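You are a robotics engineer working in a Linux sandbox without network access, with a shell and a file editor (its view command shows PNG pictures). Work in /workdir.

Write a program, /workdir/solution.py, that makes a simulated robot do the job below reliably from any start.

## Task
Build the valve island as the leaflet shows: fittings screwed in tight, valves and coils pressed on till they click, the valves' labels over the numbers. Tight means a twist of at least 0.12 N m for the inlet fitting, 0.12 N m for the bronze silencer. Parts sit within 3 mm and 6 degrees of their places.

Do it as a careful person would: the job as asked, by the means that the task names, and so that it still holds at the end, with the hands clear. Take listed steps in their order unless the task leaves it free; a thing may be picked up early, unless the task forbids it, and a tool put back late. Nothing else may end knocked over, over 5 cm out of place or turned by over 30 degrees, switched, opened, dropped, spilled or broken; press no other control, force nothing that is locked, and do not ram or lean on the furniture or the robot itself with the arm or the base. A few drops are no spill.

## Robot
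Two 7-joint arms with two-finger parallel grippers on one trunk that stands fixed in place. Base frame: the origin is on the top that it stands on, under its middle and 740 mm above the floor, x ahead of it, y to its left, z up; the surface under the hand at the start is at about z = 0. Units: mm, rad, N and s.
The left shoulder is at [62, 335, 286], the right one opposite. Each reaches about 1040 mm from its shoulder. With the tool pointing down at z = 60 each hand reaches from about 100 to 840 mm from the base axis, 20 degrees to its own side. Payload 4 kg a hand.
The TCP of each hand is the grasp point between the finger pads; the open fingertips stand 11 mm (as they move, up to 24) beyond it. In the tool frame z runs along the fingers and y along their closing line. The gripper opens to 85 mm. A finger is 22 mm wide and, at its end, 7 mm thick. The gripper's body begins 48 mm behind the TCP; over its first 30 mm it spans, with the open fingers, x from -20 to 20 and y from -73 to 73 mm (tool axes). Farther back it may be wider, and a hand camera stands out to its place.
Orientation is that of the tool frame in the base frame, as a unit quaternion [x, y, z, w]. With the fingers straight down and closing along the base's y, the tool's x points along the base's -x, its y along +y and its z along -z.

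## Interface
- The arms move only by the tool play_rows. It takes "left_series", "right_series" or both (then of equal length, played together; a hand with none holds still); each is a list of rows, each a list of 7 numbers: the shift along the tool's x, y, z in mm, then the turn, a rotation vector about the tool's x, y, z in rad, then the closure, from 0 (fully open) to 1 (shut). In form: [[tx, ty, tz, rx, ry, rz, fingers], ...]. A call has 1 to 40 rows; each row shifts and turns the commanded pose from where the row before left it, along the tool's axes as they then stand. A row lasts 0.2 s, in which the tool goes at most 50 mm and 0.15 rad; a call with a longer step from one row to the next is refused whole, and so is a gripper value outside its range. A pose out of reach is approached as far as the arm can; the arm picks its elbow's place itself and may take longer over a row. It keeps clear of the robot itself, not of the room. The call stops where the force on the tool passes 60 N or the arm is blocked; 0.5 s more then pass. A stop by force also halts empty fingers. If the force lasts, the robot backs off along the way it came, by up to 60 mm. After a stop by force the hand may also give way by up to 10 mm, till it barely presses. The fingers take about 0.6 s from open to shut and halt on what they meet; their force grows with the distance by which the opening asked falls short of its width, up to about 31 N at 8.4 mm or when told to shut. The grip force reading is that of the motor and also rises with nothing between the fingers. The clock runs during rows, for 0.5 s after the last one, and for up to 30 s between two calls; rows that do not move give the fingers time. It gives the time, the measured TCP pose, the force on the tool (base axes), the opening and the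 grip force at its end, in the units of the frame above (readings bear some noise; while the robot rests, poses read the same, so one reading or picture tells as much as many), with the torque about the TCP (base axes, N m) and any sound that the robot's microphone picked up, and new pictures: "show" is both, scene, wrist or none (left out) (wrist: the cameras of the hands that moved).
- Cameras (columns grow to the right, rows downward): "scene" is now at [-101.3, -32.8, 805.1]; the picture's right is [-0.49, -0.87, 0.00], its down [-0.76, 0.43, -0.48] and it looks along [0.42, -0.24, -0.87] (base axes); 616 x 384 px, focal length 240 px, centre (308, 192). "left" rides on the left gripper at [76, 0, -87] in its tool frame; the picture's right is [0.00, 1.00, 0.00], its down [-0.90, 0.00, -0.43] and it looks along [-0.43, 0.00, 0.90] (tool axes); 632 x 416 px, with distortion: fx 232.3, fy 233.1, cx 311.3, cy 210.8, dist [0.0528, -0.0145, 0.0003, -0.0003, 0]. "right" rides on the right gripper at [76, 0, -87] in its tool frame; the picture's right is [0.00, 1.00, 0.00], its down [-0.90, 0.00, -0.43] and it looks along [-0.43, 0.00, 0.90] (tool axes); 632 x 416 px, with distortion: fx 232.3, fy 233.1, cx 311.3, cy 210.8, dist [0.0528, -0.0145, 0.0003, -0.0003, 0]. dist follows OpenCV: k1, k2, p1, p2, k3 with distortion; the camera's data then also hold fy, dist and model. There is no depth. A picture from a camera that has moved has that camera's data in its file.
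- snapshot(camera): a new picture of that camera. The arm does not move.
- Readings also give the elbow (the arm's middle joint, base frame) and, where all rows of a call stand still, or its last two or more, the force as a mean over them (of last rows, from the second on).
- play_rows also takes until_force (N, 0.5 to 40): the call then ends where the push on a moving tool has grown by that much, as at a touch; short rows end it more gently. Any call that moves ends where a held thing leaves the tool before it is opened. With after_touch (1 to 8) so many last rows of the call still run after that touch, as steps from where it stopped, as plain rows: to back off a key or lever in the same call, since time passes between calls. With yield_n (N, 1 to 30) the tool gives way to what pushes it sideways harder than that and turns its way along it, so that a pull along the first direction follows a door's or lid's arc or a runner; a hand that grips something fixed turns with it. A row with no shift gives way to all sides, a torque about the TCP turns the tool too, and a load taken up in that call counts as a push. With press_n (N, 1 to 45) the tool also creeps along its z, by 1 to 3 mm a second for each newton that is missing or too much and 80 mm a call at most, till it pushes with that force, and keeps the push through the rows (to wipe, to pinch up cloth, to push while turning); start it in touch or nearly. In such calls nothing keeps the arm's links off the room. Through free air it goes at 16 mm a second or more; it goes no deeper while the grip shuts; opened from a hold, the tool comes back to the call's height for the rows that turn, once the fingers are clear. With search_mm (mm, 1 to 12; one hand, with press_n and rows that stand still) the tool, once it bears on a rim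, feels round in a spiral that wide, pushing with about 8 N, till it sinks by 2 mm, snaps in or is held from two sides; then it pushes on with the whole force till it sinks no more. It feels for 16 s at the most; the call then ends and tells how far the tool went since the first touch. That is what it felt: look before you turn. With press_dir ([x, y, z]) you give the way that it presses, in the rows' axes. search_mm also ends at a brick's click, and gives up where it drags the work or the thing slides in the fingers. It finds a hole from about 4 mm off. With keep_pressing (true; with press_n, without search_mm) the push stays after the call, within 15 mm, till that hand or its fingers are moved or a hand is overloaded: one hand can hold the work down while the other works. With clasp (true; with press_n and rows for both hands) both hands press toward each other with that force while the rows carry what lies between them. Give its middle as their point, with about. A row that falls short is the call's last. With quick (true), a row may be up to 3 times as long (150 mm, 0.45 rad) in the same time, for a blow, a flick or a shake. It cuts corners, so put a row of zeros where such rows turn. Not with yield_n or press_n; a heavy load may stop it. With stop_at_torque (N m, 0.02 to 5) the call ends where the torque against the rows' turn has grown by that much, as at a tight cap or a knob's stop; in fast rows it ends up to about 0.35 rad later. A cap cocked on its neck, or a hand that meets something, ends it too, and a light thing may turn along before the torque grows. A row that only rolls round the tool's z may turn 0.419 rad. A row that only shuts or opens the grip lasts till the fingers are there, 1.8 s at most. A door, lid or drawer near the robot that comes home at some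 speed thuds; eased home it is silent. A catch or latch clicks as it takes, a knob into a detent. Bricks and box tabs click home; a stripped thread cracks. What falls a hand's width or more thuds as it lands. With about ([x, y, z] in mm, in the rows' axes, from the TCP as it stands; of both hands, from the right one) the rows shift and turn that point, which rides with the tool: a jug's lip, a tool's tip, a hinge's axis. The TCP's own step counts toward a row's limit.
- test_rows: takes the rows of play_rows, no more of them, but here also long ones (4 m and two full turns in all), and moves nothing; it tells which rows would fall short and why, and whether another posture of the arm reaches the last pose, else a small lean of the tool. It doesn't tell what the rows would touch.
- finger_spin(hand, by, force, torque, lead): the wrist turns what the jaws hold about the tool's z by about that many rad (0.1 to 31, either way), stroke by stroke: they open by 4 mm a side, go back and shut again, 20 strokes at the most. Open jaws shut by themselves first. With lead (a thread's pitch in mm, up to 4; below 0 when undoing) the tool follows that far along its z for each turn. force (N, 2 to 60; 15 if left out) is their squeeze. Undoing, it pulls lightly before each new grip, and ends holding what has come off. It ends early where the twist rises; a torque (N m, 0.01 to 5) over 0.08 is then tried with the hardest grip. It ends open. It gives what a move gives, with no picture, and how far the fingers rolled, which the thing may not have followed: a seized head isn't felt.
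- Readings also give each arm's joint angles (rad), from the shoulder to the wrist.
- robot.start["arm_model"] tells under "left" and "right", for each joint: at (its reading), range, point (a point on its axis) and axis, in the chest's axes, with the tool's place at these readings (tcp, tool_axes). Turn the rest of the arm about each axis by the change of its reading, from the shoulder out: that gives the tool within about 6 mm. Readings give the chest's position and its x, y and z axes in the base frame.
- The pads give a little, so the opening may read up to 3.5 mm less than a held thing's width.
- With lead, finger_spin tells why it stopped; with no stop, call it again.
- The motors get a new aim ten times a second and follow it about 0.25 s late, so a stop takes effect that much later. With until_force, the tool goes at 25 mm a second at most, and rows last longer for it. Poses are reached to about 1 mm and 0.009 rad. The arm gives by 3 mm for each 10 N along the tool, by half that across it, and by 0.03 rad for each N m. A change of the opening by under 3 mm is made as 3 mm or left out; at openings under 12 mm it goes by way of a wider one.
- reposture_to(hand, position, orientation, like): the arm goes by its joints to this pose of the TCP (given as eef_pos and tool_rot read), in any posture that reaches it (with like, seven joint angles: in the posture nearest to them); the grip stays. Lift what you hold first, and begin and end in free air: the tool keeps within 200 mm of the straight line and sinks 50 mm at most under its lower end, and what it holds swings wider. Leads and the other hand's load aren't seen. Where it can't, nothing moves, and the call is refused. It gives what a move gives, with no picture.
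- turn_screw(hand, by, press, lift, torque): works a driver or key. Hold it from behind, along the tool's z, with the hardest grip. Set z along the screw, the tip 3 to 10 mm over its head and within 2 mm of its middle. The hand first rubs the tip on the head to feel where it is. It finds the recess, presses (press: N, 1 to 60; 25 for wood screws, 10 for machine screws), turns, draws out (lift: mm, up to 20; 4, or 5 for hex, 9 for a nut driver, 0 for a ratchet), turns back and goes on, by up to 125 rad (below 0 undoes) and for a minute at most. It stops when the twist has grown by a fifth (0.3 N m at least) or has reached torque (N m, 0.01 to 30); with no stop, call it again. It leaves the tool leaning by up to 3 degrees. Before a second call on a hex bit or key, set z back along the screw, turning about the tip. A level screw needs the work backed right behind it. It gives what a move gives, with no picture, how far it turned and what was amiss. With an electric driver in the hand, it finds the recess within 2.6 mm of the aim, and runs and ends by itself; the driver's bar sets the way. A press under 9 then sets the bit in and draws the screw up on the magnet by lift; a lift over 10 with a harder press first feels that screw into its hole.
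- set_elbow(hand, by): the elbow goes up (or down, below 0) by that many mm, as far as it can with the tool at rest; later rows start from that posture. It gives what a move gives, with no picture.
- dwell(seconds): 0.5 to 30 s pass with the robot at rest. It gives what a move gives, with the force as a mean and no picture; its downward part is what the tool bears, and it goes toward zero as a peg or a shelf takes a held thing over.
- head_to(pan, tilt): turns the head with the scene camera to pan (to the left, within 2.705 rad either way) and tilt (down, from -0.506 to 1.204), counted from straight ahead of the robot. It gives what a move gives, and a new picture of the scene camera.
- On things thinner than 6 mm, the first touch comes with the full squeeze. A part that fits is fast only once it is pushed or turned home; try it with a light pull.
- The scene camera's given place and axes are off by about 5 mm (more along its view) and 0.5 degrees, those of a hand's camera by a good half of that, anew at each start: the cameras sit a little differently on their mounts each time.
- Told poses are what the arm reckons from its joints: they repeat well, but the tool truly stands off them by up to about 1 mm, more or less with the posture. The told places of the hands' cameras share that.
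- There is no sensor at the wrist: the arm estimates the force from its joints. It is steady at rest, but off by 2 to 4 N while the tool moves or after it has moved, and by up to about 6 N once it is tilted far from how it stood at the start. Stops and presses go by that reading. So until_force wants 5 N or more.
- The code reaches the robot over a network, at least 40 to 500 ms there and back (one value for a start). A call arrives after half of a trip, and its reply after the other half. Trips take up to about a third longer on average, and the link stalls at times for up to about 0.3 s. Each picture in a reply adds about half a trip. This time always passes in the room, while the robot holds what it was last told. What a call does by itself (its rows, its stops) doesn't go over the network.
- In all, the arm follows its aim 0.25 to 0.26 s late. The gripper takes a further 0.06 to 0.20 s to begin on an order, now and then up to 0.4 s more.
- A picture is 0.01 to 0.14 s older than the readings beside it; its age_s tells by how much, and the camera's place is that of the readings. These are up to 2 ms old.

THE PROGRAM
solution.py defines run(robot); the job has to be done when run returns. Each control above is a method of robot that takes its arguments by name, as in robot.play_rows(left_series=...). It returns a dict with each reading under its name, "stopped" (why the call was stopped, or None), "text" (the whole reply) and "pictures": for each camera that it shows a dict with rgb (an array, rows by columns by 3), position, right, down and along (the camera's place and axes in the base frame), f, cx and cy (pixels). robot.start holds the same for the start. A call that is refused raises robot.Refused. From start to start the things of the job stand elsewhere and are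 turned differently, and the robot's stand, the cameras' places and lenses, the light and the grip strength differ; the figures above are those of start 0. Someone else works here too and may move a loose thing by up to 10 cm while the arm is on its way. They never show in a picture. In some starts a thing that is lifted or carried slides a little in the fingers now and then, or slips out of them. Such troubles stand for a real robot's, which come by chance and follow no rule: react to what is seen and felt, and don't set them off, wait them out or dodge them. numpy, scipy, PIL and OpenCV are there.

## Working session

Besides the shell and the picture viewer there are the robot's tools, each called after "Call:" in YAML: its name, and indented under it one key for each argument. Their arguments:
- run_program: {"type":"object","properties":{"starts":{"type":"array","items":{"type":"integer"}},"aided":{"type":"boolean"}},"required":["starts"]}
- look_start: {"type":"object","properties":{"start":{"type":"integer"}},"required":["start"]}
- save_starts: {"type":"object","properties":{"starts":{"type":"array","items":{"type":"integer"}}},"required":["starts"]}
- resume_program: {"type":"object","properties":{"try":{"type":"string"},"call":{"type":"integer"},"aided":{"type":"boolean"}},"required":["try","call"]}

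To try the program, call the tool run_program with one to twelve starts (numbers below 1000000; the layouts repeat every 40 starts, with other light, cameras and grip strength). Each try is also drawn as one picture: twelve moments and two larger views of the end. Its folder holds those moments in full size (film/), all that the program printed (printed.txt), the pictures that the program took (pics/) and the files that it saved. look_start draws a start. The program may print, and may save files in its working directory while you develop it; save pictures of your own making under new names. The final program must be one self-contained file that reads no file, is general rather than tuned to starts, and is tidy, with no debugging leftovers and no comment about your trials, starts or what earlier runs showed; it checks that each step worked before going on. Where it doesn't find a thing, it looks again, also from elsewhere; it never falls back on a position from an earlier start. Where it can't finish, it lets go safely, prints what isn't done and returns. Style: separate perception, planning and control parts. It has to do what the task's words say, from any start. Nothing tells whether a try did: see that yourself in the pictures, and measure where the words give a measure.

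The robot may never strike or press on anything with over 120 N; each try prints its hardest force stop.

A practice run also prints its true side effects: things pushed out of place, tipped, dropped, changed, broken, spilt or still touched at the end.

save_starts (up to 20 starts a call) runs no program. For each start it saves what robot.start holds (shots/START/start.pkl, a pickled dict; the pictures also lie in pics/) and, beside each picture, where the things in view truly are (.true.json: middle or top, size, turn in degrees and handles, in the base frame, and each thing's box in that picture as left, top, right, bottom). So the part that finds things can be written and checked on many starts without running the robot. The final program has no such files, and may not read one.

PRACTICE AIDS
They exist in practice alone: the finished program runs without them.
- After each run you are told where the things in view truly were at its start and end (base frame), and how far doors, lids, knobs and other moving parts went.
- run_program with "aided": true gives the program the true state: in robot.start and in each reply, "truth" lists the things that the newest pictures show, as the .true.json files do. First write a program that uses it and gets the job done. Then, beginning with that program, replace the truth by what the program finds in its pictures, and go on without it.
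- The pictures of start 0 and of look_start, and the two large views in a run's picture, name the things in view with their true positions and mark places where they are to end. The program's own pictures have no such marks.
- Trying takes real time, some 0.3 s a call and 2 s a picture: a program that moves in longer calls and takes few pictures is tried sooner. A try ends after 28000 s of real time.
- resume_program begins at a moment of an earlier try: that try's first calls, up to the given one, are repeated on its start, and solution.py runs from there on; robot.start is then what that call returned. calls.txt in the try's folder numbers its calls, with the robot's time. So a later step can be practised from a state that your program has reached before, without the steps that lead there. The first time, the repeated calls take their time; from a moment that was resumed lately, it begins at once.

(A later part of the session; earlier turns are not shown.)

```bash
cd /workdir && cat dev/p4*.py
```

```text
# --- The bench as it is known ---------------------------------------------------------

CELL, MAP_CORNER, MAP_SIZE = 10.0, np.array([-400.0, -1100.0]), (140, 220)
CELLS = np.dstack([(np.indices(MAP_SIZE).transpose(1, 2, 0) + 0.5) * CELL + MAP_CORNER, np.zeros(MAP_SIZE)])
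LEVELS, TALL = (25, 50, 80, 120, 170, 230), 290.0
SHARP = 1.75


def map_values(heights, points):
    """What a map of the bench, of any fineness, holds under these points."""
    cell = np.float32(CELL * MAP_SIZE[0] / len(heights))
    rows, columns = (np.clip((points[..., k] - MAP_CORNER[k]) / cell, 0, heights.shape[k] - 1).astype(int)
                     for k in (0, 1))
    return heights[rows, columns]


def draw_heights(heights, things):
    """Raises a map of the bench to the tops of these things."""
    cell = CELL * MAP_SIZE[0] / len(heights)
    pieces = [carry(T, np.vstack([solid.low, solid.high])) for shape, T in things for solid in shape.solids]
    drawn = np.zeros_like(heights)
    for corners in sorted(pieces, key=lambda corners: corners[:, 2].max()):
        outline = np.int32(16 * ((corners[:, :2] - MAP_CORNER) / cell - 0.5))[:, ::-1]
        cv2.fillConvexPoly(drawn, cv2.convexHull(outline.copy()), float(corners[:, 2].max()), shift=4)
    return np.maximum(heights, drawn)


def widened(heights, cells):
    return cv2.dilate(heights, cv2.getStructuringElement(cv2.MORPH_ELLIPSE, (2 * cells + 1,) * 2))


def footprint(things, cells):
    """The cells under these things and within so many cells of them."""
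    return widened(draw_heights(np.zeros(MAP_SIZE, np.float32), things), cells) > 0


def patches(mask, cells):
    """The parts of a map that are at least so many cells across."""
    core = cv2.erode(np.uint8(mask), np.ones((cells, cells)), anchor=(0, 0))
    return cv2.dilate(core, np.ones((cells, cells)), anchor=(cells - 1, cells - 1)) > 0


def around(place, reach):
    return np.linalg.norm((CELLS - place)[..., :2], axis=-1) < reach


def shaded(heights, eye, points):
    """Whether anything in a map of heights may stand between the eye and each point."""
    shares = np.linspace(0, 1, 40)[:, None, None] * min(1, TALL / eye[2])
    way = points + shares * (eye - points)
    return (way[..., 2] < map_values(heights, way)).any(0)


class Part:
    """A part as last seen. label is the evidence that its pose has the label at the right end."""

    def __init__(self, seen):
        self.kind, self.pose, self.scale, self.merit = seen.kind, seen.pose, seen.scale, seen.merit
        self.label = 0.0 if self.kind.stems else np.inf
        self.seat, self.hand, self.grasp = None, None, None
        self.failures, self.label_looks = Counter(), 0

    @property
    def middle(self):
        return carry(self.pose, self.kind.shape.middle)

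    def read_label(self, view):
        """Adds what the picture tells of a valve's ends; returns whether the pose had to be turned round."""
        if self.kind.stems:
            evidence = label_evidence if len(self.kind.stems) == 2 else stem_evidence
            self.label = min(self.label, 1.5) + evidence(view, self.kind, self.pose)
        if self.label >= 0:
            return False
        self.pose, self.label = self.pose @ turn(Z, np.pi), -self.label
        return True

    def overlaps(self, kind, T):
        corners = carry(inverse(self.pose) @ T, np.vstack([kind.shape.skin, kind.shape.middle]))
        return np.mean(self.kind.shape.depth(corners) < 1.0) > 0.1


class Bench:
    """The manifold, the rack and the parts, and maps of the rest.

    For each cell, ceiling is how high anything there may stand, bare whether the mat showed
    there at the last look, seen whether any look is still good, and sharpness that look's mm per pixel.
    """

    def __init__(self, robot_body):
        self.robot_body = robot_body
        self.manifold, self.rack, self.parts = None, None, []
        self.ceiling = np.float32(TALL * (CELLS[..., 0] > 0))
        self.bare, self.seen = np.zeros(MAP_SIZE, bool), CELLS[..., 0] < 0
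        self.sharpness = np.full(MAP_SIZE, np.inf)
        self.upset = False

    def fixtures(self):
        return [(shape, T) for shape, T in ((MANIFOLD, self.manifold), (RACK, self.rack)) if T is not None]

    def things(self, without=None):
        return self.fixtures() + [(part.kind.shape, part.pose) for part in self.parts if part is not without]

    def loose(self, kind=None):
        return [part for part in self.parts if not (part.seat or part.hand) and kind in (None, part.kind)]

    def missing(self):
        return list(NEEDED - Counter(part.kind for part in self.parts))

    def open_seats(self, seats):
        return [seat for seat in seats if not any(part.seat is seat for part in self.parts)]

    def rack_places(self):
        """Where a fitting stands in each hole of the rack."""
        return [] if self.rack is None else [self.rack @ shift(*hole, RACK_TOP - THREAD) for hole in RACK_HOLES]

    def clutter(self):
        """The heights of the big things that have no part in the job."""
        rest = np.where(footprint(self.things() + self.robot_body, 1), np.float32(0), self.ceiling)
        levels = [np.float32(level * patches(rest >= level, 6)) for level in (*LEVELS, TALL)]
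        return np.minimum(rest, widened(np.max(levels, 0), 2))

    def searched_area(self):
        """Where loose parts may lie: round the manifold, on the mat or not seen yet."""
        mat = cv2.morphologyEx(np.uint8(self.bare), cv2.MORPH_CLOSE, np.ones((9, 9))) > 0
        near = (np.abs(carry(inverse(self.manifold), CELLS)[..., :2]) < (480, 620)).all(-1)
        return near & (mat & (self.clutter() == 0) | ~self.seen) & ~footprint(self.robot_body, 0)

    def strays(self):
        """Where something small lies that is not yet known."""
        if self.manifold is None:
            return np.zeros(MAP_SIZE, bool)
        unknown = (self.ceiling > 0) & self.searched_area() & ~footprint(self.things() + self.robot_body, 2)
        return patches(unknown, 2)

    def obstacles(self):
        """The heights of all that is not a known thing."""
        return np.maximum(self.clutter(), np.minimum(self.ceiling, 50) * self.strays())

    def carve(self, view):
        """Updates the maps. Where the mat shows behind a point, nothing stands as high as that point."""
        clear, covered = (change(view.paints["mat"], np.ones((3, 3))) for change in (cv2.erode, cv2.dilate))

        def shown(points):
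            steep = unit(view.eye - points)[..., 2] > 0.25
            steep[steep] = view.shows(view.on_bench(points[steep]))
            return steep

        showing, pixels = shown(CELLS), view.project(CELLS)
        bare = showing & (sample(clear, pixels) > 0.6)
        new = showing & self.bare & (sample(covered, pixels) < 0.15) & (view.scale(CELLS) < 4)
        new[new] = ~shaded(widened(self.clutter(), 1), view.eye, CELLS[new])
        self.upset |= patches(new, 6).any()
        self.bare, self.seen = (self.bare | bare) & ~new, self.seen | showing
        self.ceiling[new], self.ceiling[bare] = TALL, 0
        for level in LEVELS:
            higher = self.ceiling > level
            points = CELLS[higher] + level * Z
            free = (sample(clear, view.project(points)) > 0.6) & shown(points)
            self.ceiling[higher] = np.where(free, level, self.ceiling[higher])

    def absorb(self, view):
        """Learns from a hand's picture; returns the loose parts that it bears out."""
        view.things = self.things()
        if self.rack is None:
            self.find_rack(view)
        confirmed, doubted = self.recheck(view)
        view.things = self.fixtures() + [(part.kind.shape, part.pose) for part in self.parts if part not in doubted]
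        self.carve(view)
        confirmed += self.discover(view, doubted)
        view.things = self.things()
        for part in confirmed:
            part.read_label(view)
        near = (view.scale(CELLS) < SHARP) & view.frames(CELLS, 20)
        near[near] = view.shows(CELLS[near])
        self.sharpness[near] = np.minimum(self.sharpness[near], view.scale(CELLS[near]))
        return confirmed

    def find_rack(self, view):
        rough, score = find_block(view, RACK, view.eye, 300)
        if score > 0.7 and view.scale(rough[:3, 3]) < SHARP:
            T, support = fit_block(view, RACK, rough)
            self.rack = T if support > 0.52 else None

    def recheck(self, view):
        """Sorts the loose parts that should show into those that do and those in doubt."""
        confirmed, doubted = [], []
        for part in self.loose():
            if view.scale(part.middle) > SHARP or not view.frames(part.middle, 12):
                continue
            seen = Sighting(view, part.kind, part.pose)
            better = seen.scale < 1.1 * part.scale
            if seen.share > 0.5 and (better or not seen.credible):
                seen = sight(view, part.kind, part.pose)
            if seen.credible and better:
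                seen = polished(view, seen) if seen.merit < 0.45 else seen
                part.pose, part.scale, part.merit = seen.pose, seen.scale, seen.merit
            if seen.credible:
                confirmed.append(part)
            elif seen.share > 0.7 and seen.paint < 0.3:
                self.forget(part)
            elif seen.share > 0.7:
                doubted.append(part)
        return confirmed, doubted

    def forget(self, part):
        """Drops a part that is no longer where it was; the bench round it wants a new look."""
        self.parts.remove(part)
        region = around(part.middle, 150) & self.searched_area()
        self.sharpness[region], self.seen[region] = np.inf, False

    def lift(self, part):
        """Notes that the place where a part lay is free."""
        self.ceiling[footprint([(part.kind.shape, part.pose)], 2) & (self.clutter() == 0)] = 0

    def discover(self, view, doubted):
        """Looks for the parts that are missing or unsure, and drops the entries that they replace."""
        unsure = doubted + [part for part in self.loose() if part.merit < 0.25]
        known = [part for part in self.parts if part not in unsure and not part.hand]
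        kinds = [kind for kind in NEEDED if kind in self.missing() + [part.kind for part in unsure]]
        if not kinds:
            return []
        view.things = self.fixtures() + [(part.kind.shape, part.pose) for part in self.parts if part not in unsure]
        taken = draw_heights(np.zeros(np.multiply(MAP_SIZE, 2), np.float32),
                             self.fixtures() + [(part.kind.shape, part.pose) for part in known])
        grid = ground(view.eye, 360, 3, 14)
        allowed = ((view.scale(grid) < SHARP) & (map_values(taken, grid) == 0)
                   & map_values(self.searched_area(), grid))
        allowed[allowed] = view.shows(grid[allowed]) & ~shaded(self.clutter(), view.eye, grid[allowed])
        pixels = view.project(grid)
        sightings = [best_sighting(view, kind, seed) for kind in kinds
                     for seed in seeds(view, kind, grid, pixels, allowed)[:NEEDED[kind] + 2]]
        sightings += [sight(view, kind, place) for kind, place in product(kinds, self.rack_places())
                      if kind.family == "fitting" and view.scale(place[:3, 3]) < SHARP and view.frames(place[:3, 3])]
        found = []
        for seen in sorted((seen for seen in sightings if seen and seen.convincing), key=lambda seen: -seen.merit):
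            rivals = [part for part in self.parts if not part.hand and part.overlaps(seen.kind, seen.pose)
                      or part.kind is seen.kind and NEEDED[seen.kind] == 1]
            if all(part in doubted or part in unsure and part.merit < seen.merit for part in rivals):
                found.append(Part(seen))
                found[-1].failures = sum((part.failures for part in rivals), Counter())
                self.parts = [part for part in self.parts if part not in rivals] + found[-1:]
        return found


def locate_seat(view, bench, shape):
    """The pose of the manifold or the rack as this picture has it, so that the hand's own errors cancel."""
    T = bench.manifold if shape is MANIFOLD else bench.rack
    pieces = [(view, shape, np.eye(4))]
    pieces += [(view, part.kind.shape, part.seat.place) for part in bench.parts
               if shape is MANIFOLD and part.seat and part.kind.family == "valve"]
    return refine(pieces, lambda values: T @ twist((*values[:2], 0, 0, 0, values[2])),
                  (1.5, 1.5, 0.005), (4, 3, 2, 1.5))


def locate_in_hand(view, kind, tool, held):
    """Where a part is in the tool's frame now, if it has slid or tipped between the pads from where it was held.

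    One picture tells little of its distance and its tilt, so a shift is put down to a slide
    along the fingers, and a slight tilt is left out.
    """
    middle = carry(held, kind.shape.middle)

    def slid(values):
        return shift(*middle) @ twist(values) @ shift(*-middle) @ held

    def fitted(start):
        spread = (2.5, 0.3, 2.5, 0.01, 0.06, 0.01)
        return Sighting(view, kind, refine([(view, kind.shape, np.eye(4))], lambda values: tool @ slid(start + values),
                                           spread, (6, 4, 3, 2, 1.5, 1.2)))

    seen = fitted(np.zeros(6))
    if seen.edge < 0.55:
        other = best_of(fitted(np.array([x, 0, z, 0, tip * DEG, 0]))
                        for x, z, tip in product((-5, 0, 5), (0, 5), (-10, 0, 10)))
        seen = other if other.merit > 1.15 * seen.merit else seen
    moved = inverse(tool) @ seen.pose @ inverse(held)
    offset, tip = carry(moved, middle) - middle, rotation_between(np.eye(4), moved)[1]
    across = unit(np.cross(middle - HAND_CAMERA[:3, 3], Y))
    likely = across * (1, 0, 5)
    offset = likely * (offset @ across) / (likely @ across)
    return slid((*offset, 0, tip if abs(tip) > kind.tilt_doubt else 0, 0))
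```

```bash
cd /workdir && cat dev/p5*.py
```

```text
# ======================================================================================
# Planning
# ======================================================================================

# --- Grasps ---------------------------------------------------------------------------

Grasp = namedtuple("Grasp", "tool width opening cost fits")
"""The tool's pose in a part's frame, and whether the part can be fitted from this grip."""

HOVER = 65.0
STEEPEST = np.cos(66 * DEG)


def pinch(frame, lean, camera, span, depth, width, fits=False):
    """A grasp that closes along the frame's y on what reaches over a span of its z.

    The hand leans from z towards x, with its camera on that side (1) or the other (-1).
    The pads stay within the span and go no further than depth beyond the axis.
    """
    sine, cosine = np.sin(lean * DEG), np.cos(lean * DEG)
    approach = -X * sine - Z * cosine
    tip = X * min(11 * abs(cosine) - depth, 0) + Z * (span[0] + 11 * sine if lean <= 90 else span[1] - 11 * sine)
    tool = frame @ aim(approach, camera * np.cross(Y, -approach), tip - approach * finger_reach(width))
    return Grasp(tool, width, round(width + 16), (lean / 30) ** 2 * 0.8 if fits else 0.0, fits)


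@lru_cache(maxsize=None)
def grasps_of(kind):
    sides, grasps = (1, -1), []
    if kind.family == "valve":
        for yaw, camera in product((0, np.pi), sides):
            grasps += [pinch(turn(Z, yaw), lean, camera, (11 - lean / 5, None), 11, 20, True)
                       for lean in (0, 15, 30) if lean or camera > 0]
            grasps += [pinch(shift(x) @ turn(Z, yaw + 90 * DEG), lean, camera, (VALVE_TOP + 1.5, None), 8, 9)
                       for x in kind.stems for lean in (0, 25, 35, 45, 55, 65) if lean or camera > 0]
        for side, yaw, lean, camera in product(sides, (0, np.pi), (0, 25), sides):
            flat = shift(z=VALVE_TOP / 2) @ turn(X, side * 90 * DEG) @ turn(Z, yaw)
            grasps += [pinch(flat, lean, camera, (-7, None), 11, VALVE_TOP)] if lean or camera > 0 else []
        return grasps
    if kind.family == "coil":
        span, width, fitting_leans = (7, COIL_HEIGHT - 3), 21.8, (0, 15, 30)
    else:
        span, width, fitting_leans = (THREAD + 2.5, 30), 23, (0,)
    for roll, lean, camera in product(np.arange(12) * 30 * DEG, (0, 15, 30), sides):
        if lean or camera > 0:
            low = (span[0] - lean / 15, span[1])
            grasps.append(pinch(turn(Z, roll), lean, camera, low, 11, width, lean in fitting_leans))
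    for lean, camera in product((35, 45, 55, 65, 90, 125, 145), sides):
        low = (span[0] - 1 if kind.family == "fitting" else 2, span[1])
        grasps.append(pinch(np.eye(4), lean, camera, low, 9, width))
    return grasps


def grasp_frame(kind, T):
    """A part's pose without the roll that makes no odds: a round part lies with its x axis up."""
    if kind.family == "valve":
        return T
    return aim(T[:3, 2], Z if rest_of(T) == "lying" else X, T[:3, 3])


# --- Free room ------------------------------------------------------------------------

def surface(solids, spacing):
    points = [point for solid in solids for point, _, _ in solid.skin(spacing)]
    points += [a + share * (b - a) for solid in solids for a, b, *_ in solid.edges()
               for share in (0, *middles(np.linalg.norm(b - a), spacing), 1)]
    return np.unique(np.round(np.array(points) / 2), axis=0).astype(np.float32) * 2


@lru_cache(maxsize=None)
def hand_points(opening, spacing):
    """Points over the hand's surface, closer together on the fingertips."""
    tips = fingers(opening, [(11, (0, 7), (0, 12))])
    corners = np.vstack([ring for solid in tips for ring in (solid.low, solid.high)])
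    return np.vstack([surface(hand_solids(opening) + CAMERA_BODY, spacing), surface(tips, spacing / 2), corners])


@lru_cache(maxsize=None)
def grasping_points(width, opening):
    """Points over the room that the hand takes as it comes in along its axis and shuts."""
    hand = hand_points(opening, 12)
    shut = hand_points(width, 12)
    return np.vstack([shut[shut[:, 2] > 10]] + [hand - back * Z for back in (0, HOVER / 2, HOVER)])


@lru_cache(maxsize=None)
def part_points(kind):
    return surface(kind.shape.solids, 12)


def carried(tools, points):
    return points @ tools[..., :3, :3].swapaxes(-1, -2) + tools[..., None, :3, 3]


Route = namedtuple("Route", "rise postures drop")
"""Straight up by rise, from posture to posture by the joints, and straight down by drop."""

STANCES = [(swivel, wrist) for wrist in (1, -1) for swivel in (0, 0.35, -0.35, 0.7, -0.7)]


class Room:
    """The room over the bench as one arm finds it: what it can reach, and by which way."""

    def __init__(self, arm, bench, other_arm, without=None):
        self.arm = arm
        coarse = draw_heights(bench.clutter(), other_arm)
        fine = cv2.resize(coarse, None, fx=5, fy=5, interpolation=cv2.INTER_NEAREST)
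        fine = draw_heights(fine, bench.things(without) + bench.robot_body)
        self.close = widened(fine, 1)
        coarse = fine.reshape(MAP_SIZE[0], 5, MAP_SIZE[1], 5).max((1, 3))
        self.wide, self.for_links = widened(coarse, 1) + 15, widened(coarse, 5) + 55

    def fits(self, tool, points):
        points = carry(tool, points)
        return bool((points[:, 2] > map_values(self.close, points)).all())

    def links_clear(self, joints):
        axes = self.arm.forward(joints)[1]
        spans = [(axes[:, 1], axes[:, 3], (0.5, 0.65, 0.8)), (axes[:, 3], axes[:, 5], (0, 0.2, 0.4, 0.6, 0.8)),
                 (axes[:, 5], axes[:, 6], (0, 0.3, 0.6))]
        points = np.array([a + share * (b - a) for a, b, shares in spans for share in shares])
        return bool((points[..., 2] > map_values(self.for_links, points)).all())

    def postures(self, moves):
        """For each short move (a few tool poses), the cost and the postures of its best stance."""
        count, length = moves.shape[:2]
        best, postures = np.full(count, np.inf), np.zeros((count, length, 7))
        for swivel, wrist in STANCES:
            toll = 0.8 * swivel ** 2 + 0.6 * (wrist < 0)
            open_ = np.flatnonzero(best > toll)
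            joints = self.arm.backward(moves[open_].reshape(-1, 4, 4), swivel, wrist).reshape(-1, length, 7)
            slack = np.minimum(joints - self.arm.limits[:, 0], self.arm.limits[:, 1] - joints).min(1)
            bent = np.abs(joints[..., [3, 5]]).min(1)
            cost = toll + (np.maximum(1 - slack / 0.45, 0) ** 2).sum(1) * 2 + np.maximum(1 - bent / 0.45, 0).sum(1)
            sound = (slack > 0.07).all(1) & (np.ptp(joints, axis=1) < 0.9).all(1) & (bent[:, 0] > 0.3)
            better = sound & (cost < best[open_])
            best[open_[better]], postures[open_[better]] = cost[better], joints[better]
        return best, postures

    def passes(self, start, goal, points):
        """Whether hand, load and links keep well clear between two postures."""
        steps = 2 + int(np.abs(goal - start) @ (18, 18, 14, 14, 9, 9, 4))
        joints = np.linspace(start, goal, steps)
        points = carried(self.arm.forward(joints)[0].astype(np.float32), points)
        return bool((points[..., 2] > map_values(self.wide, points)).all()) and self.links_clear(joints)

    def lifts(self, joints, points):
        """The heights to which the tool can go straight up and be clear there, each with its posture."""
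        heights = np.array([0, 40, 90, 160, 240, 330])
        tool = self.arm.forward(joints)[0][0]
        ways = self.arm.backward(np.array([raised(tool, height) for height in heights]),
                                 self.arm.swivel(joints), np.sign(joints[5]))
        ways = joints + ways - ways[0]
        sound = (np.abs(np.diff(ways, axis=0)) < 0.8).all(1) & self.arm.allows(ways[1:], 0.04)
        count = 1 + int(np.cumprod(sound).sum())
        ways[0] = joints
        return [(height, way) for height, way in zip(heights[:count], ways) if self.passes(way, way, points)]

    def route(self, start, goal, points):
        """The shortest way found from one posture to another, or None."""
        vias = [[]] + [[via] for via in self.arm.vias(start, goal)]
        trials = [(0.004 * (rise + drop) + 0.3 * (bool(rise) + bool(drop)) + 0.5 * len(via)
                   + np.abs(np.diff([first, *via, last], axis=0)).max(1).sum(), rise, [first, *via, last], drop)
                  for (rise, first), via, (drop, last)
                  in product(self.lifts(start, points), vias, self.lifts(goal, points))]
        known = {}
        for _, rise, postures, drop in sorted(trials, key=lambda trial: trial[0]):
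            for a, b in zip(postures, postures[1:]):
                if (id(a), id(b)) not in known:
                    known[id(a), id(b)] = self.passes(a, b, points)
                if not known[id(a), id(b)]:
                    break
            else:
                return Route(rise, postures, drop)
        return None


# --- What to do next ------------------------------------------------------------------

Trip = namedtuple("Trip", "hand tool route")
Stage = namedtuple("Stage", "name places tolls")
"""The poses among which a part may be put next, each with a cost of its own."""
Transfer = namedtuple("Transfer", "hand grasp stage place pick_postures put_postures")


def near_moves(tools):
    """Each tool pose with the poses behind it and above it from which it is come to."""
    return np.stack([tools, tools @ shift(z=-HOVER), shift(z=HOVER) @ tools], 1)


class Planner:
    """Chooses hands, grasps, places and ways, for the bench and the arms as they stand."""

    def __init__(self, arms, bench, joints, busy):
        self.arms, self.bench, self.joints, self.busy = arms, bench, joints, busy
        self.rooms = {}

    def room(self, hand, without=None):
        if (hand, without) not in self.rooms:
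            other = next(name for name in HANDS if name != hand)
            posture = self.joints[other] if self.busy is None else self.arms[other].parked(self.joints[other])
            self.rooms[hand, without] = Room(self.arms[hand], self.bench, self.arms[other].outline(posture), without)
        return self.rooms[hand, without]

    def effort(self, hand, postures):
        """The cost of getting to these postures, with that of a change of hands."""
        return 0.25 * np.abs(postures - self.joints[hand]).max(-1) + 1.2 * (hand != self.busy)

    def trip(self, hand, tool, posture, points, without=None):
        route = self.room(hand, without).route(self.joints[hand], posture, points)
        return route and Trip(hand, tool, route)

    def parking(self, hand):
        posture = self.arms[hand].parked(self.joints[hand])
        return self.trip(hand, self.arms[hand].forward(posture)[0][0], posture, hand_points(FULL_OPENING, 25))

    def look(self, target, distance, facing=None, shun=()):
        """A trip that brings a camera to see the target, from the side that it is facing if given."""
        ray, tools, tolls = unit(HAND_CAMERA[:3, 2] - 0.17 * HAND_CAMERA[:3, 1]), [], []
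        for yaw, lean, far in product(np.arange(12) * 30 * DEG, (0, -20, 20, -35), (1, 1.2, 1.45)):
            T = aim(-Z, heading(yaw)) @ turn(Y, lean * DEG)
            back = -T[:3, :3] @ ray
            if facing is None or back @ facing > 0.5:
                tools.append(shift(*(target + back * distance * far - carry(T, HAND_CAMERA[:3, 3]))) @ T)
                tolls.append(abs(lean) / 40 + 5 * (far - 1) + 3 * sum(back @ other > 0.97 for other in shun))
        points, trials = hand_points(FULL_OPENING, 25), []
        for hand in HANDS:
            costs, postures = self.room(hand).postures(np.array(tools)[:, None])
            costs += tolls + self.effort(hand, postures[:, 0])
            trials += [(costs[k], hand, tools[k], postures[k, 0]) for k in np.flatnonzero(np.isfinite(costs))]
        for _, hand, tool, posture in sorted(trials, key=lambda trial: trial[0]):
            room, eye = self.room(hand), carry(tool, HAND_CAMERA[:3, 3])
            line = np.linspace(target + 45 * unit(eye - target), eye, 40)
            if (line[:, 2] > map_values(room.close, line)).all() and room.passes(posture, posture, points):
                trip = self.trip(hand, tool, posture, points)
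                if trip:
                    return trip
        return None

    def spots(self, part):
        """Well seen places on the bare mat with room for a part, and how little room each has."""
        bench = self.bench
        taken = draw_heights(bench.clutter(), bench.things(part) + bench.robot_body) > 0
        free = bench.searched_area() & (bench.sharpness < SHARP) & ~taken
        room = cv2.distanceTransform(np.uint8(free), cv2.DIST_L2, 5) * CELL
        least, spots = part.kind.shape.radius + 12, []
        worth = np.minimum(room, least + 40) - 0.03 * np.linalg.norm(CELLS - bench.manifold[:3, 3], axis=-1)
        worth[room < least] = -np.inf
        while len(spots) < 20 and np.isfinite(worth.max()):
            cell = np.unravel_index(worth.argmax(), MAP_SIZE)
            spots.append((CELLS[cell], max(1 - (room[cell] - least) / 40, 0)))
            worth[np.linalg.norm(CELLS - CELLS[cell], axis=-1) < 90] = -np.inf
        return spots

    def stages(self, part, seat):
        """The part's seat, then the places where it may stand, then those where it may lie."""
        kind, bench = part.kind, self.bench
        yaws = [turn(Z, yaw) for yaw in np.arange(12) * 30 * DEG]
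        place = bench.manifold @ seat.place
        seats = [place] if kind.family == "valve" else [place @ yaw for yaw in yaws]
        stages, spots = [Stage("seat", np.array(seats), np.zeros(len(seats)))], self.spots(part)
        for rest in ("upright", "lying"):
            places = [(shift(*spot) @ yaw @ grasp_frame(kind, resting),
                       cramped + 0.002 * np.linalg.norm(spot - place[:3, 3]))
                      for resting in kind.rests if rest_of(resting) == rest
                      for (spot, cramped), yaw in product(spots, yaws)]
            if rest == "upright" and kind.family == "fitting" and bench.rack is not None:
                holes = [bench.rack @ shift(*hole, RACK_TOP - THREAD) for hole in RACK_HOLES]
                places += [(hole @ yaw, -4.0) for hole, yaw in product(holes, yaws)
                           if all(distance(hole, other.pose) > 25 for other in bench.loose() if other is not part)]
            if places:
                stages.append(Stage(rest, *map(np.array, zip(*places))))
        return stages

    def puts(self, part, hand, grasp, stage):
        """The places of a stage that the arm reaches with this grasp: cost, place and postures."""
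        tools = stage.places @ grasp.tool
        steep = np.flatnonzero(-tools[:, 2, 2] > STEEPEST)
        if not len(steep) or (stage.name == "seat" and not grasp.fits):
            return []
        costs, postures = self.room(hand, part).postures(near_moves(tools[steep]))
        return [(cost + stage.tolls[k], stage.places[k], posture)
                for cost, k, posture in zip(costs, steep, postures) if np.isfinite(cost)]

    def admits(self, part, hand, grasp, place, postures, seated=False):
        """Whether hand and arm have room at a place of the part."""
        room, tool = self.room(hand, part), place @ grasp.tool
        points = grasping_points(round(grasp.width), release_opening(grasp) if seated else grasp.opening)
        turns = np.arange(6) * 30 * DEG if seated and part.kind.family == "fitting" else [0]
        return all(room.fits(tool @ turn(Z, angle), points) for angle in turns) and room.links_clear(postures)

    def picks(self, part, start, hand, stage):
        """The grasps by which the hand can take a part from a pose: cost, grasp and postures."""
        frame = grasp_frame(part.kind, start)
        grasps = [grasp for grasp in grasps_of(part.kind) if -(frame @ grasp.tool)[2, 2] > STEEPEST
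                  and (grasp.fits or stage.name != "seat")
                  and (-(stage.places @ grasp.tool)[:, 2, 2] > STEEPEST).any()]
        if not grasps:
            return []
        tools = frame @ np.array([grasp.tool for grasp in grasps])
        costs, postures = self.room(hand, part).postures(near_moves(tools))
        costs += self.effort(hand, postures[:, 1]) + 1.5 * (1 + tools[:, 2, 2])
        costs += [grasp.cost + 1.5 * part.setbacks[hand, id(grasp)] for grasp in grasps]
        picks = ((costs[k], grasps[k], postures[k]) for k in np.argsort(costs) if np.isfinite(costs[k])
                 and self.admits(part, hand, grasps[k], frame, postures[k]))
        return list(islice(picks, 40 if stage.name == "seat" else 6))

    def best_transfer(self, part, stages, offers):
        """The cheapest transfer to the last of the stages from which the earlier ones can be reached.

        An offer is a hand with a cost, a grasp and the postures from which it sets out.
        """
        stage, dead_ends = stages[-1], []
        trials = [(cost + toll + 0.25 * np.abs(there[2] - here[2]).max(), Transfer(hand, grasp, stage, place, here, there))
                  for hand, cost, grasp, here in offers for toll, place, there in self.puts(part, hand, grasp, stage)]
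        for _, transfer in islice(sorted(trials, key=lambda trial: trial[0]), 400):
            hand, grasp, _, place, here, there = transfer
            frame = grasp_frame(part.kind, place)
            if len(dead_ends) > 8:
                break
            if (any(np.allclose(frame, other) for other in dead_ends)
                    or not self.admits(part, hand, grasp, place, there, stage.name == "seat")):
                continue
            if len(stages) > 1 and not self.transfer(part, place, stages[:-1], onward=True):
                dead_ends.append(frame)
            elif self.room(hand, part).route(here[2], there[2], load_points(part.kind, grasp)):
                return transfer
        return None

    def transfer(self, part, start, stages, onward=False):
        """The transfer that brings a part furthest towards its seat, or None."""
        for count in range(len(stages) if onward else 1, len(stages) + 1):
            offers = [(hand, *pick) for hand in HANDS for pick in self.picks(part, start, hand, stages[count - 1])]
            transfer = self.best_transfer(part, stages[:count], offers)
            if transfer:
                return transfer
        return None

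    def delivery(self, part, grasp, stages):
        """Where a part in the hand goes: as far as can be, else anywhere."""
        offers = [(part.hand, 0.0, grasp, np.tile(self.joints[part.hand], (3, 1)))]
        choices = [stages[:count] for count in range(1, len(stages) + 1)] + [[stage] for stage in stages[1:]]
        return next(filter(None, (self.best_transfer(part, chosen, offers) for chosen in choices)), None)


def release_opening(grasp):
    return round(grasp.width + 10)


def load_points(kind, grasp):
    """Points over the hand and the part that it holds."""
    return np.vstack([hand_points(round(grasp.width), 25), carry(inverse(grasp.tool), part_points(kind))])
```

```bash
cd /workdir && cat dev/p6*.py dev/p7*.py dev/z_debug.py
```

```text
# ======================================================================================
# Control
# ======================================================================================

class Setback(Exception):
    """A step did not go as planned; the job goes on from what is then seen."""


class Rig:
    """The robot's controls, with its newest readings and the poses last asked of its hands."""

    def __init__(self, robot):
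        self.robot, self.state, self.sounds = robot, robot.start, []
        chest = pose(np.array(self.state["chest axes"]).T, self.state["chest position"])
        self.arms = {hand: Arm(self.state["arm_model"][hand], chest) for hand in HANDS}
        self.aims = {hand: self.tool(hand) for hand in HANDS}
        self.closures = dict.fromkeys(HANDS, 0.0)

    def tool(self, hand):
        return pose(Rotation.from_quat(self.state[hand + "_tool_rot"]).as_matrix(), self.state[hand + "_eef_pos"])

    def joints(self, hand):
        return np.array(self.state[hand + "_joint angles"])

    def width(self, hand):
        return self.state[hand + "_width"]

    def call(self, control, **arguments):
        try:
            reply = getattr(self.robot, control)(**arguments)
        except self.robot.Refused as refusal:
            raise Setback(f"{control} was refused: {refusal}") from None
        self.state = {**self.state, "stopped": None, **reply}
        self.sounds += [reply["heard"]] if "heard" in reply else []
        return reply

    def arrive(self, hand, goal):
        """Notes where the hand is now aimed; returns whether that is the goal."""
        tool = self.tool(hand)
        there = not self.state["stopped"] and distance(tool, goal) < 5 and angle_between(tool, goal) < 0.04
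        self.aims[hand] = goal if there else tool
        return there

    def slide(self, hand, goal, step=40.0, **options):
        """Moves the tool straight towards a pose, by that many mm a row; returns whether it got there."""
        start = self.aims[hand]
        count = int(max(distance(start, goal) / step, angle_between(start, goal) / 0.12)) + 1
        way = [blend(start, goal, k / count) for k in range(count + 1)]
        rows = [[*(inverse(a) @ b)[:3, 3].tolist(), *rotation_between(a, b).tolist(), self.closures[hand]]
                for a, b in zip(way, way[1:])]
        for first in range(0, count, 40):
            self.call("play_rows", **{hand + "_series": rows[first:first + 40]}, **options)
            if not self.arrive(hand, way[min(first + 40, count)]):
                return False
        return True

    def glide(self, hand, goal, step=40.0, **options):
        if not self.slide(hand, goal, step, **options):
            raise Setback(f"the {hand} hand fell short: {self.state['stopped'] or 'out of reach'}")

    def stay(self, hand, count=1, **options):
        return self.call("play_rows", **{hand + "_series": [[0.0] * 6 + [self.closures[hand]]] * count}, **options)

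    def grip(self, hand, opening):
        closure = 1 - opening / FULL_OPENING
        if closure != self.closures[hand]:
            self.closures[hand] = closure
            self.stay(hand)

    def swing(self, hand, start, goal, tool=None):
        """Goes from posture to posture by the joints, in halves where the tool would stray or sink."""
        arm = self.arms[hand]
        tools = arm.forward(np.linspace(start, goal, 13))[0]
        way = tools[:, :3, 3]
        stray = np.linalg.norm(way - np.linspace(way[0], way[-1], 13), axis=1).max()
        if stray > 130 or way[:, 2].min() < min(way[0, 2], way[-1, 2]) - 25:
            self.swing(hand, start, (start + goal) / 2)
            self.swing(hand, (start + goal) / 2, goal, tool)
            return
        tool = tools[-1] if tool is None else tool
        self.call("reposture_to", hand=hand, position=tool[:3, 3].tolist(),
                  orientation=Rotation.from_matrix(tool[:3, :3]).as_quat().tolist(), like=goal.tolist())
        if not self.arrive(hand, tool) or np.abs(self.joints(hand) - goal)[[3, 5, 6]].max() > 0.5:
            raise Setback(f"the {hand} arm did not reach its posture: {self.state['stopped']}")

    def travel(self, trip):
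        hand, tool, (rise, postures, drop) = trip
        if rise:
            self.glide(hand, raised(self.aims[hand], rise))
        for start, goal in zip(postures, postures[1:]):
            self.swing(hand, start, goal, raised(tool, drop) if goal is postures[-1] else None)
        if drop:
            self.glide(hand, tool)

    def press(self, hand, force, search=None):
        """Pushes straight down with that force, feeling round for the hole if a search width is given."""
        options = {"press_n": force, "press_dir": (-self.aims[hand][2, :3]).tolist()}
        self.stay(hand, 3, **options, **({"search_mm": search} if search else {}))
        self.aims[hand] = self.tool(hand)

    def spin(self, hand, angle, torque, lead):
        """Screws the held thing in; the fingers end open."""
        reply = self.call("finger_spin", hand=hand, by=angle, force=25, torque=torque, lead=lead)
        self.aims[hand], self.closures[hand] = self.tool(hand), 1 - self.width(hand) / FULL_OPENING
        return reply

    def picture(self, camera):
        return self.call("snapshot", camera=camera)["pictures"][camera]


# ======================================================================================
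# The job
# ======================================================================================

PRESS_FORCE = {"valve": 32, "coil": 25}
ENTRY = {"valve": PIN_HEIGHT, "coil": STEM_TOP - VALVE_TOP, "fitting": THREAD}
TORQUE, PITCH = 0.22, 1.5


class Job:
    """Looks, plans and moves in turn until every seat has its part."""

    def __init__(self, robot):
        self.rig = Rig(robot)
        self.cameras = {hand: HandCamera() for hand in HANDS}
        body = [(MAST, np.eye(4))] + [(COLUMN, shift(*arm.foot)) for arm in self.rig.arms.values()]
        self.bench, self.busy = Bench(body), None
        for hand in HANDS:
            self.cameras[hand].learn(robot.start["pictures"][hand], self.rig.width(hand))

    # --- Getting about ----------------------------------------------------------------

    def planner(self):
        return Planner(self.rig.arms, self.bench, {hand: self.rig.joints(hand) for hand in HANDS}, self.busy)

    def park(self, hand):
        trip = self.planner().parking(hand)
        if not trip:
            raise Setback(f"no way to park the {hand} arm")
        self.rig.travel(trip)

    def travel(self, trip, opening=None):
        if not trip:
            raise Setback("no way found")
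        if self.busy not in (None, trip.hand):
            self.park(self.busy)
        self.busy = trip.hand
        self.rig.travel(trip)
        if opening:
            self.rig.grip(trip.hand, opening)

    # --- Looking ----------------------------------------------------------------------

    def arm_outlines(self):
        return [link for hand, arm in self.rig.arms.items() for link in arm.outline(self.rig.joints(hand))]

    def scene_view(self, picture):
        view = View(picture, told_camera(picture), self.arm_outlines())
        self.bench.carve(view)
        return view

    def hand_view(self, hand):
        """A new picture from a hand, and that hand's pose as it was taken."""
        picture, camera = self.rig.picture(hand), self.cameras[hand]
        camera.learn(picture, self.rig.width(hand))
        tool = told_camera(picture) @ inverse(HAND_CAMERA)
        tool[:3, 3] = self.rig.tool(hand)[:3, 3]
        blockers = [(hand_outline(round(self.rig.width(hand))), tool)] + self.bench.robot_body
        view = View(picture, tool @ camera.place, blockers + self.bench.things(), camera.mat)
        camera.mat = view.mat
        return view, tool

    def look(self, target, distance, **wishes):
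        trip = self.planner().look(target, distance, **wishes)
        self.travel(trip, FULL_OPENING)
        return self.hand_view(trip.hand)[0]

    def find_manifold(self):
        """Clears the head's view, finds the manifold roughly from there and exactly from a hand."""
        self.scene_view(self.rig.robot.start["pictures"]["scene"])
        for hand in HANDS:
            self.park(hand)
        self.busy = "right"
        pan, tilt = self.rig.state["head pan, tilt"]
        for pan in (pan, 0.0, 0.6, -0.6):
            view = self.scene_view(self.rig.call("head_to", pan=pan, tilt=tilt)["pictures"]["scene"])
            rough, score = find_block(view, MANIFOLD, (300, 0), 550)
            seen_from = []
            while score > 0.4 and len(seen_from) < 3:
                self.bench.manifold = rough
                view = self.look(carry(rough, DECK * Z), 250, shun=seen_from)
                seen_from.append(unit(view.eye - carry(rough, DECK * Z)))
                self.bench.manifold, support = fit_block(view, MANIFOLD, find_block(view, MANIFOLD, rough[:3, 3], 30)[0])
                if support > 0.45:
                    self.bench.absorb(view)
                    return
        raise Setback("the manifold was not found")

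    def search(self):
        """Looks over the bench, from high up and then from nearer, until no part is missing."""
        bench = self.bench
        for distance, wanted in ((300, 1.65), (200, 1.1)):
            for _ in range(24):
                unseen = np.float32(bench.searched_area() & (bench.sharpness > wanted))
                if not (bench.missing() or bench.rack is None and distance > 200) or unseen.sum() < 12:
                    break
                nearness = np.exp(-np.linalg.norm(CELLS - bench.manifold[:3, 3], axis=-1) / 250)
                worth = cv2.GaussianBlur(unseen, (0, 0), 0.025 * distance) * unseen * nearness
                target = CELLS[np.unravel_index(worth.argmax(), MAP_SIZE)]
                try:
                    bench.absorb(self.look(target + 10 * Z, distance))
                except Setback as setback:
                    print("Could not look:", setback)
                around = np.linalg.norm(CELLS - target, axis=-1) < 50
                bench.sharpness[around] = np.minimum(bench.sharpness[around], wanted)

    def read_label(self, part):
        """Looks at one end of a valve, or failing that at the other."""
        planner = self.planner()
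        trips = [planner.look(carry(part.pose, (41 * end, 0, 17)), 170, facing=end * part.pose[:3, 0])
                 for end in (-1, 1)]
        trip = min(filter(None, trips), default=None,
                   key=lambda trip: planner.effort(trip.hand, trip.route.postures[-1]))
        part.setbacks["label"] += 1
        self.travel(trip, FULL_OPENING)
        self.bench.absorb(self.hand_view(trip.hand)[0])

    # --- Handling ---------------------------------------------------------------------

    def take(self, part, transfer):
        """Picks a part up after a last look; returns the grasp as it came out."""
        hand, grasp, rig = transfer.hand, transfer.grasp, self.rig
        planned = grasp_frame(part.kind, part.pose) @ grasp.tool
        self.travel(self.planner().trip(hand, planned @ shift(z=-HOVER), transfer.pick_postures[1],
                                        hand_points(round(max(rig.width(hand), grasp.opening)), 25)), grasp.opening)
        if part not in self.bench.absorb(self.hand_view(hand)[0]):
            if part in self.bench.parts:
                self.bench.forget(part)
            raise Setback(f"the {part.kind.name} is not where it was")
        frame = grasp_frame(part.kind, part.pose)
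        tool = frame @ grasp.tool
        if (distance(tool, planned) > 15 or angle_between(tool, planned) > 0.3
                or not self.planner().admits(part, hand, grasp, frame, transfer.pick_postures)):
            raise Setback(f"the {part.kind.name} wants another grasp")
        part.scale = np.inf
        rig.glide(hand, tool @ shift(z=-32))
        rig.glide(hand, tool, 5, until_force=9)
        rig.grip(hand, 0)
        if abs(rig.width(hand) - grasp.width) > 3.5:
            raise Setback(f"the fingers did not shut on the {part.kind.name}")
        part.hand = hand
        rig.glide(hand, raised(tool, HOVER), 20)
        return grasp

    def deliver(self, part, grasp, seat):
        """Carries the held part to its next place and puts it there."""
        hand, rig, kind = part.hand, self.rig, part.kind
        for _ in range(4):
            planner = self.planner()
            transfer = planner.delivery(part, grasp, planner.stages(part, seat))
            if not transfer:
                break
            self.travel(planner.trip(hand, raised(transfer.place @ grasp.tool, HOVER), transfer.put_postures[2],
                                     load_points(kind, grasp), part))
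            if abs(rig.width(hand) - grasp.width) > 3.5:
                raise Setback(f"the {kind.name} slipped out")
            part.pose = rig.tool(hand) @ inverse(grasp.tool)
            view, tool = self.hand_view(hand)
            part.pose = locate_in_hand(view, kind, tool, inverse(grasp.tool)).pose
            turned = part.read_label(view)
            grasp = grasp._replace(tool=inverse(part.pose) @ tool)
            self.bench.absorb(view)
            place = self.exact_place(view, transfer)
            if not turned and self.is_clear(part, grasp, place, transfer):
                return self.put(part, grasp, place, seat if transfer.stage.name == "seat" else None)
        raise Setback(f"no place found for the {kind.name}")

    def exact_place(self, view, transfer):
        bench = self.bench
        if transfer.stage.name == "seat":
            return locate_seat(view, bench, MANIFOLD) @ inverse(bench.manifold) @ transfer.place
        if in_rack(transfer.place):
            return locate_seat(view, bench, RACK) @ inverse(bench.rack) @ transfer.place
        return transfer.place

    def is_clear(self, part, grasp, place, transfer):
        planner, seated = self.planner(), transfer.stage.name == "seat"
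        points = carry(place, part_points(part.kind))
        crowded = any((other.kind.shape.depth(carry(inverse(other.pose), points)) < 3).any()
                      for other in self.bench.loose())
        askew = seated and part.kind.family == "fitting" and -(place @ grasp.tool)[2, 2] < np.cos(5 * DEG)
        return not (crowded or askew) and planner.admits(part, part.hand, grasp, place, transfer.put_postures, seated)

    def put(self, part, grasp, place, seat):
        """Lowers the held part to a place, fastens it if that is its seat, lets go and looks."""
        hand, rig, kind = part.hand, self.rig, part.kind
        tool = place @ grasp.tool
        entry = ENTRY[kind.family] if seat or in_rack(place) else 0.0
        rig.glide(hand, raised(tool, HOVER - 12))
        rig.glide(hand, raised(tool, entry + 14), 15)
        rig.sounds.clear()
        if seat and kind.family == "fitting":
            fast = self.screw_in(hand, tool)
        elif seat:
            fast = self.press_on(hand, tool, kind)
        else:
            fast = False
            rig.slide(hand, raised(tool, -0.8), 3, until_force=6)
            if entry and rig.tool(hand)[2, 3] > tool[2, 3] + 3:
                rig.press(hand, 9, 4)
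        self.let_go(part, grasp, place)
        view = self.hand_view(hand)[0]
        seen = Sighting(view, kind, place)
        if fast and seen.paint > 0.4:
            part.seat, part.pose = seat, self.bench.manifold @ seat.place
            print(f"The {seat.name} is fitted.")
        if part not in self.bench.absorb(view) and not part.seat:
            raise Setback(f"the {kind.name} does not sit as it was put")

    def press_on(self, hand, tool, kind):
        """Presses the held part home; returns whether it clicked."""
        rig = self.rig
        rig.slide(hand, raised(tool, ENTRY[kind.family] + 2), 5, until_force=7)
        rig.press(hand, PRESS_FORCE[kind.family], 4)
        if not rig.sounds and rig.tool(hand)[2, 3] < tool[2, 3] + ENTRY[kind.family] - 2:
            rig.press(hand, 42, 2)
        if not rig.sounds:
            rig.glide(hand, raised(rig.aims[hand], 45), 15)
            raise Setback(f"the {kind.name} did not click")
        return True

    def screw_in(self, hand, tool):
        """Sets the held fitting into its port and turns it; returns whether it is tight."""
        rig = self.rig
        rig.slide(hand, raised(tool, THREAD + 2), 5, until_force=7)
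        rig.press(hand, 10, 4)
        for _ in range(4):
            reply = rig.spin(hand, 31, TORQUE, PITCH)
            if reply["stopped"]:
                return True
        return False

    def let_go(self, part, grasp, place):
        hand, rig = part.hand, self.rig
        rig.grip(hand, release_opening(grasp))
        part.hand, part.pose, part.scale = None, place, np.inf
        rig.glide(hand, rig.aims[hand] @ shift(z=-HOVER), 22)

    # --- The steps --------------------------------------------------------------------

    def advance(self, seat):
        """Brings one part a step nearer to the seat."""
        if self.bench.missing():
            self.search()
        planner, busy = self.planner(), self.rig.tool(self.busy)
        parts = sorted(self.bench.loose(seat.kind), key=lambda part: (
            rest_of(part.pose) != "upright", part.setbacks.total(), distance(part.pose, busy)))
        for part in parts:
            if part.label < 0.9 and part.setbacks["label"] < 2:
                return self.read_label(part)
            transfer = planner.transfer(part, part.pose, planner.stages(part, seat))
            if transfer:
                part.setbacks[transfer.hand, id(transfer.grasp)] += 1
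                return self.deliver(part, self.take(part, transfer), seat)
        raise Setback(f"no {seat.kind.name} can be brought to its seat")

    def recover(self):
        """After a setback: empties the hand and raises it."""
        rig, hand = self.rig, self.busy
        for part in [part for part in self.bench.parts if part.hand]:
            part.hand, part.pose = None, rig.tool(hand)
            self.bench.forget(part)
        rig.grip(hand, max(rig.width(hand) + 12, 30) if rig.closures[hand] == 1 else rig.width(hand))
        rig.slide(hand, raised(rig.aims[hand], 60), 20)

    def build(self):
        self.find_manifold()
        for step in STEPS:
            setbacks = 0
            for _ in range(12 * len(step)):
                seats = self.bench.open_seats(step)
                if not seats or setbacks > 8:
                    break
                try:
                    self.advance(seats[0])
                except Setback as setback:
                    print("Setback:", setback)
                    setbacks += 1
                    self.recover()
            if self.bench.open_seats(step):
                return


def in_rack(place):
    return rest_of(place) == "upright" and 1 < place[2, 3] < RACK_TOP


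def run(robot):
    job = Job(robot)
    try:
        job.build()
        job.park(job.busy)
    except Setback as setback:
        print("Gave up:", setback)
    undone = [seat.name for step in STEPS for seat in job.bench.open_seats(step)]
    print("Not done: " + ", ".join(undone) if undone else "The valve island is built.")


# ---- development only ----
import pickle, time, functools
np.set_printoptions(precision=1,suppress=True,linewidth=200)
_LOG=open('log.txt','w',buffering=1); _N=[0]; _JOB=[None]; _print=print
def log(*a): _print(*a,file=_LOG)
def print(*a): _print(*a); log('>>',*a)
def _pp(T): return '%s z%s x%.0f'%(T[:3,3],np.round(T[:3,2],2).tolist(),bearing(T[:3,0])/DEG)
_call=Rig.call
def call(self,control,**k):
    r=_call(self,control,**k); _N[0]+=1
    h=k.get('hand') or k.get('camera') or ('left' if 'left_series' in k else 'right')
    ex={a:b for a,b in r.items() if not a.startswith(('right joints','left joints','left_','right_','chest','head','time','text','stopped','pictures','truth','hardest','stops so'))}
    opt={a:b for a,b in k.items() if a in('until_force','press_n','search_mm','by','torque')}
    if control!='snapshot' and h in HANDS: log(' ',_N[0],'%.0f'%r['time'],control[:4],h[0],np.array(r[h+'_eef_pos']),'w',r[h+'_width'],'F',r[h+'_contact_force'],*([opt] if opt else []),*([r['stopped'][:130]] if r['stopped'] else []),*([ex] if ex else []))
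    return r
Rig.call=call
_hv=Job.hand_view
def hand_view(self,hand):
    v,tool=_hv(self,hand); st=self.rig.state; pic=dict(st['pictures'][hand]); pic['rgb']=cv2.imencode('.png',np.ascontiguousarray(pic['rgb'][...,:3]))[1]
    b=self.bench
    pickle.dump(dict(pic=pic,hand=hand,tool=tool,camera=v.camera,mat=v.known_mat,width=self.rig.width(hand),joints={h:self.rig.joints(h) for h in HANDS},truth=st.get('truth'),manifold=b.manifold,rack=b.rack,ceiling=b.ceiling.astype(np.uint16),bare=b.bare,sharp=b.sharpness.astype(np.float16),
        parts=[(p.kind.name,p.pose,p.seat and p.seat.name,p.hand,p.label,p.scale) for p in b.parts]),open('v%04d.pkl'%_N[0],'wb'))
    log(' ',_N[0],'view',hand[0],v.eye,'cpu %.0f'%time.process_time())
    return v,tool
Job.hand_view=hand_view
def _wrap(cls,name,before=None,after=None):
    f=getattr(cls,name)
    def g(*a,**k):
        if before: before(*a,**k)
        r=f(*a,**k)
        if after: after(r,*a,**k)
        return r
    setattr(cls,name,g)
_wrap(Job,'take',lambda j,p,t: log('TAKE',p.kind.name,_pp(p.pose),t.hand,'tool',_pp(grasp_frame(p.kind,p.pose)@t.grasp.tool),'->',t.stage.name,t.place[:3,3],'label',p.label,'cpu %.0f'%time.process_time()))
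_wrap(Job,'put',lambda j,p,g,pl,s: log('PUT',p.kind.name,_pp(pl),'tool',_pp(pl@g.tool),s and s.name))
_wrap(Bench,'discover',after=lambda r,b,v,d: (r or d) and log('    found',[(p.kind.name,rest_of(p.pose)[0],p.middle[:2].round().tolist()) for p in r],'doubted',[(p.kind.name,p.middle[:2].round().tolist()) for p in d]))
_wrap(Bench,'forget',lambda b,p: log('    forget',p.kind.name,p.middle))
_wrap(Job,'exact_place',after=lambda r,j,v,t: log('    place off',r[:3,3]-t.place[:3,3]))
_lih=locate_in_hand
def locate_in_hand(view,kind,tool,held):
    s=_lih(view,kind,tool,held); D=inverse(tool)@s.pose@inverse(held)
    log('    in hand',carry(D,(0,0,12))-(0,0,12),rotation_between(np.eye(4),D)/DEG,'paint %.2f edge %.2f share %.2f'%(s.paint,s.edge,s.share)); return s
_wrap(Job,'__init__',after=lambda r,j,robot: _JOB.__setitem__(0,j))
_run=run
def run(robot):
    try: _run(robot)
    finally: log('END cpu %.0f'%time.process_time())
```

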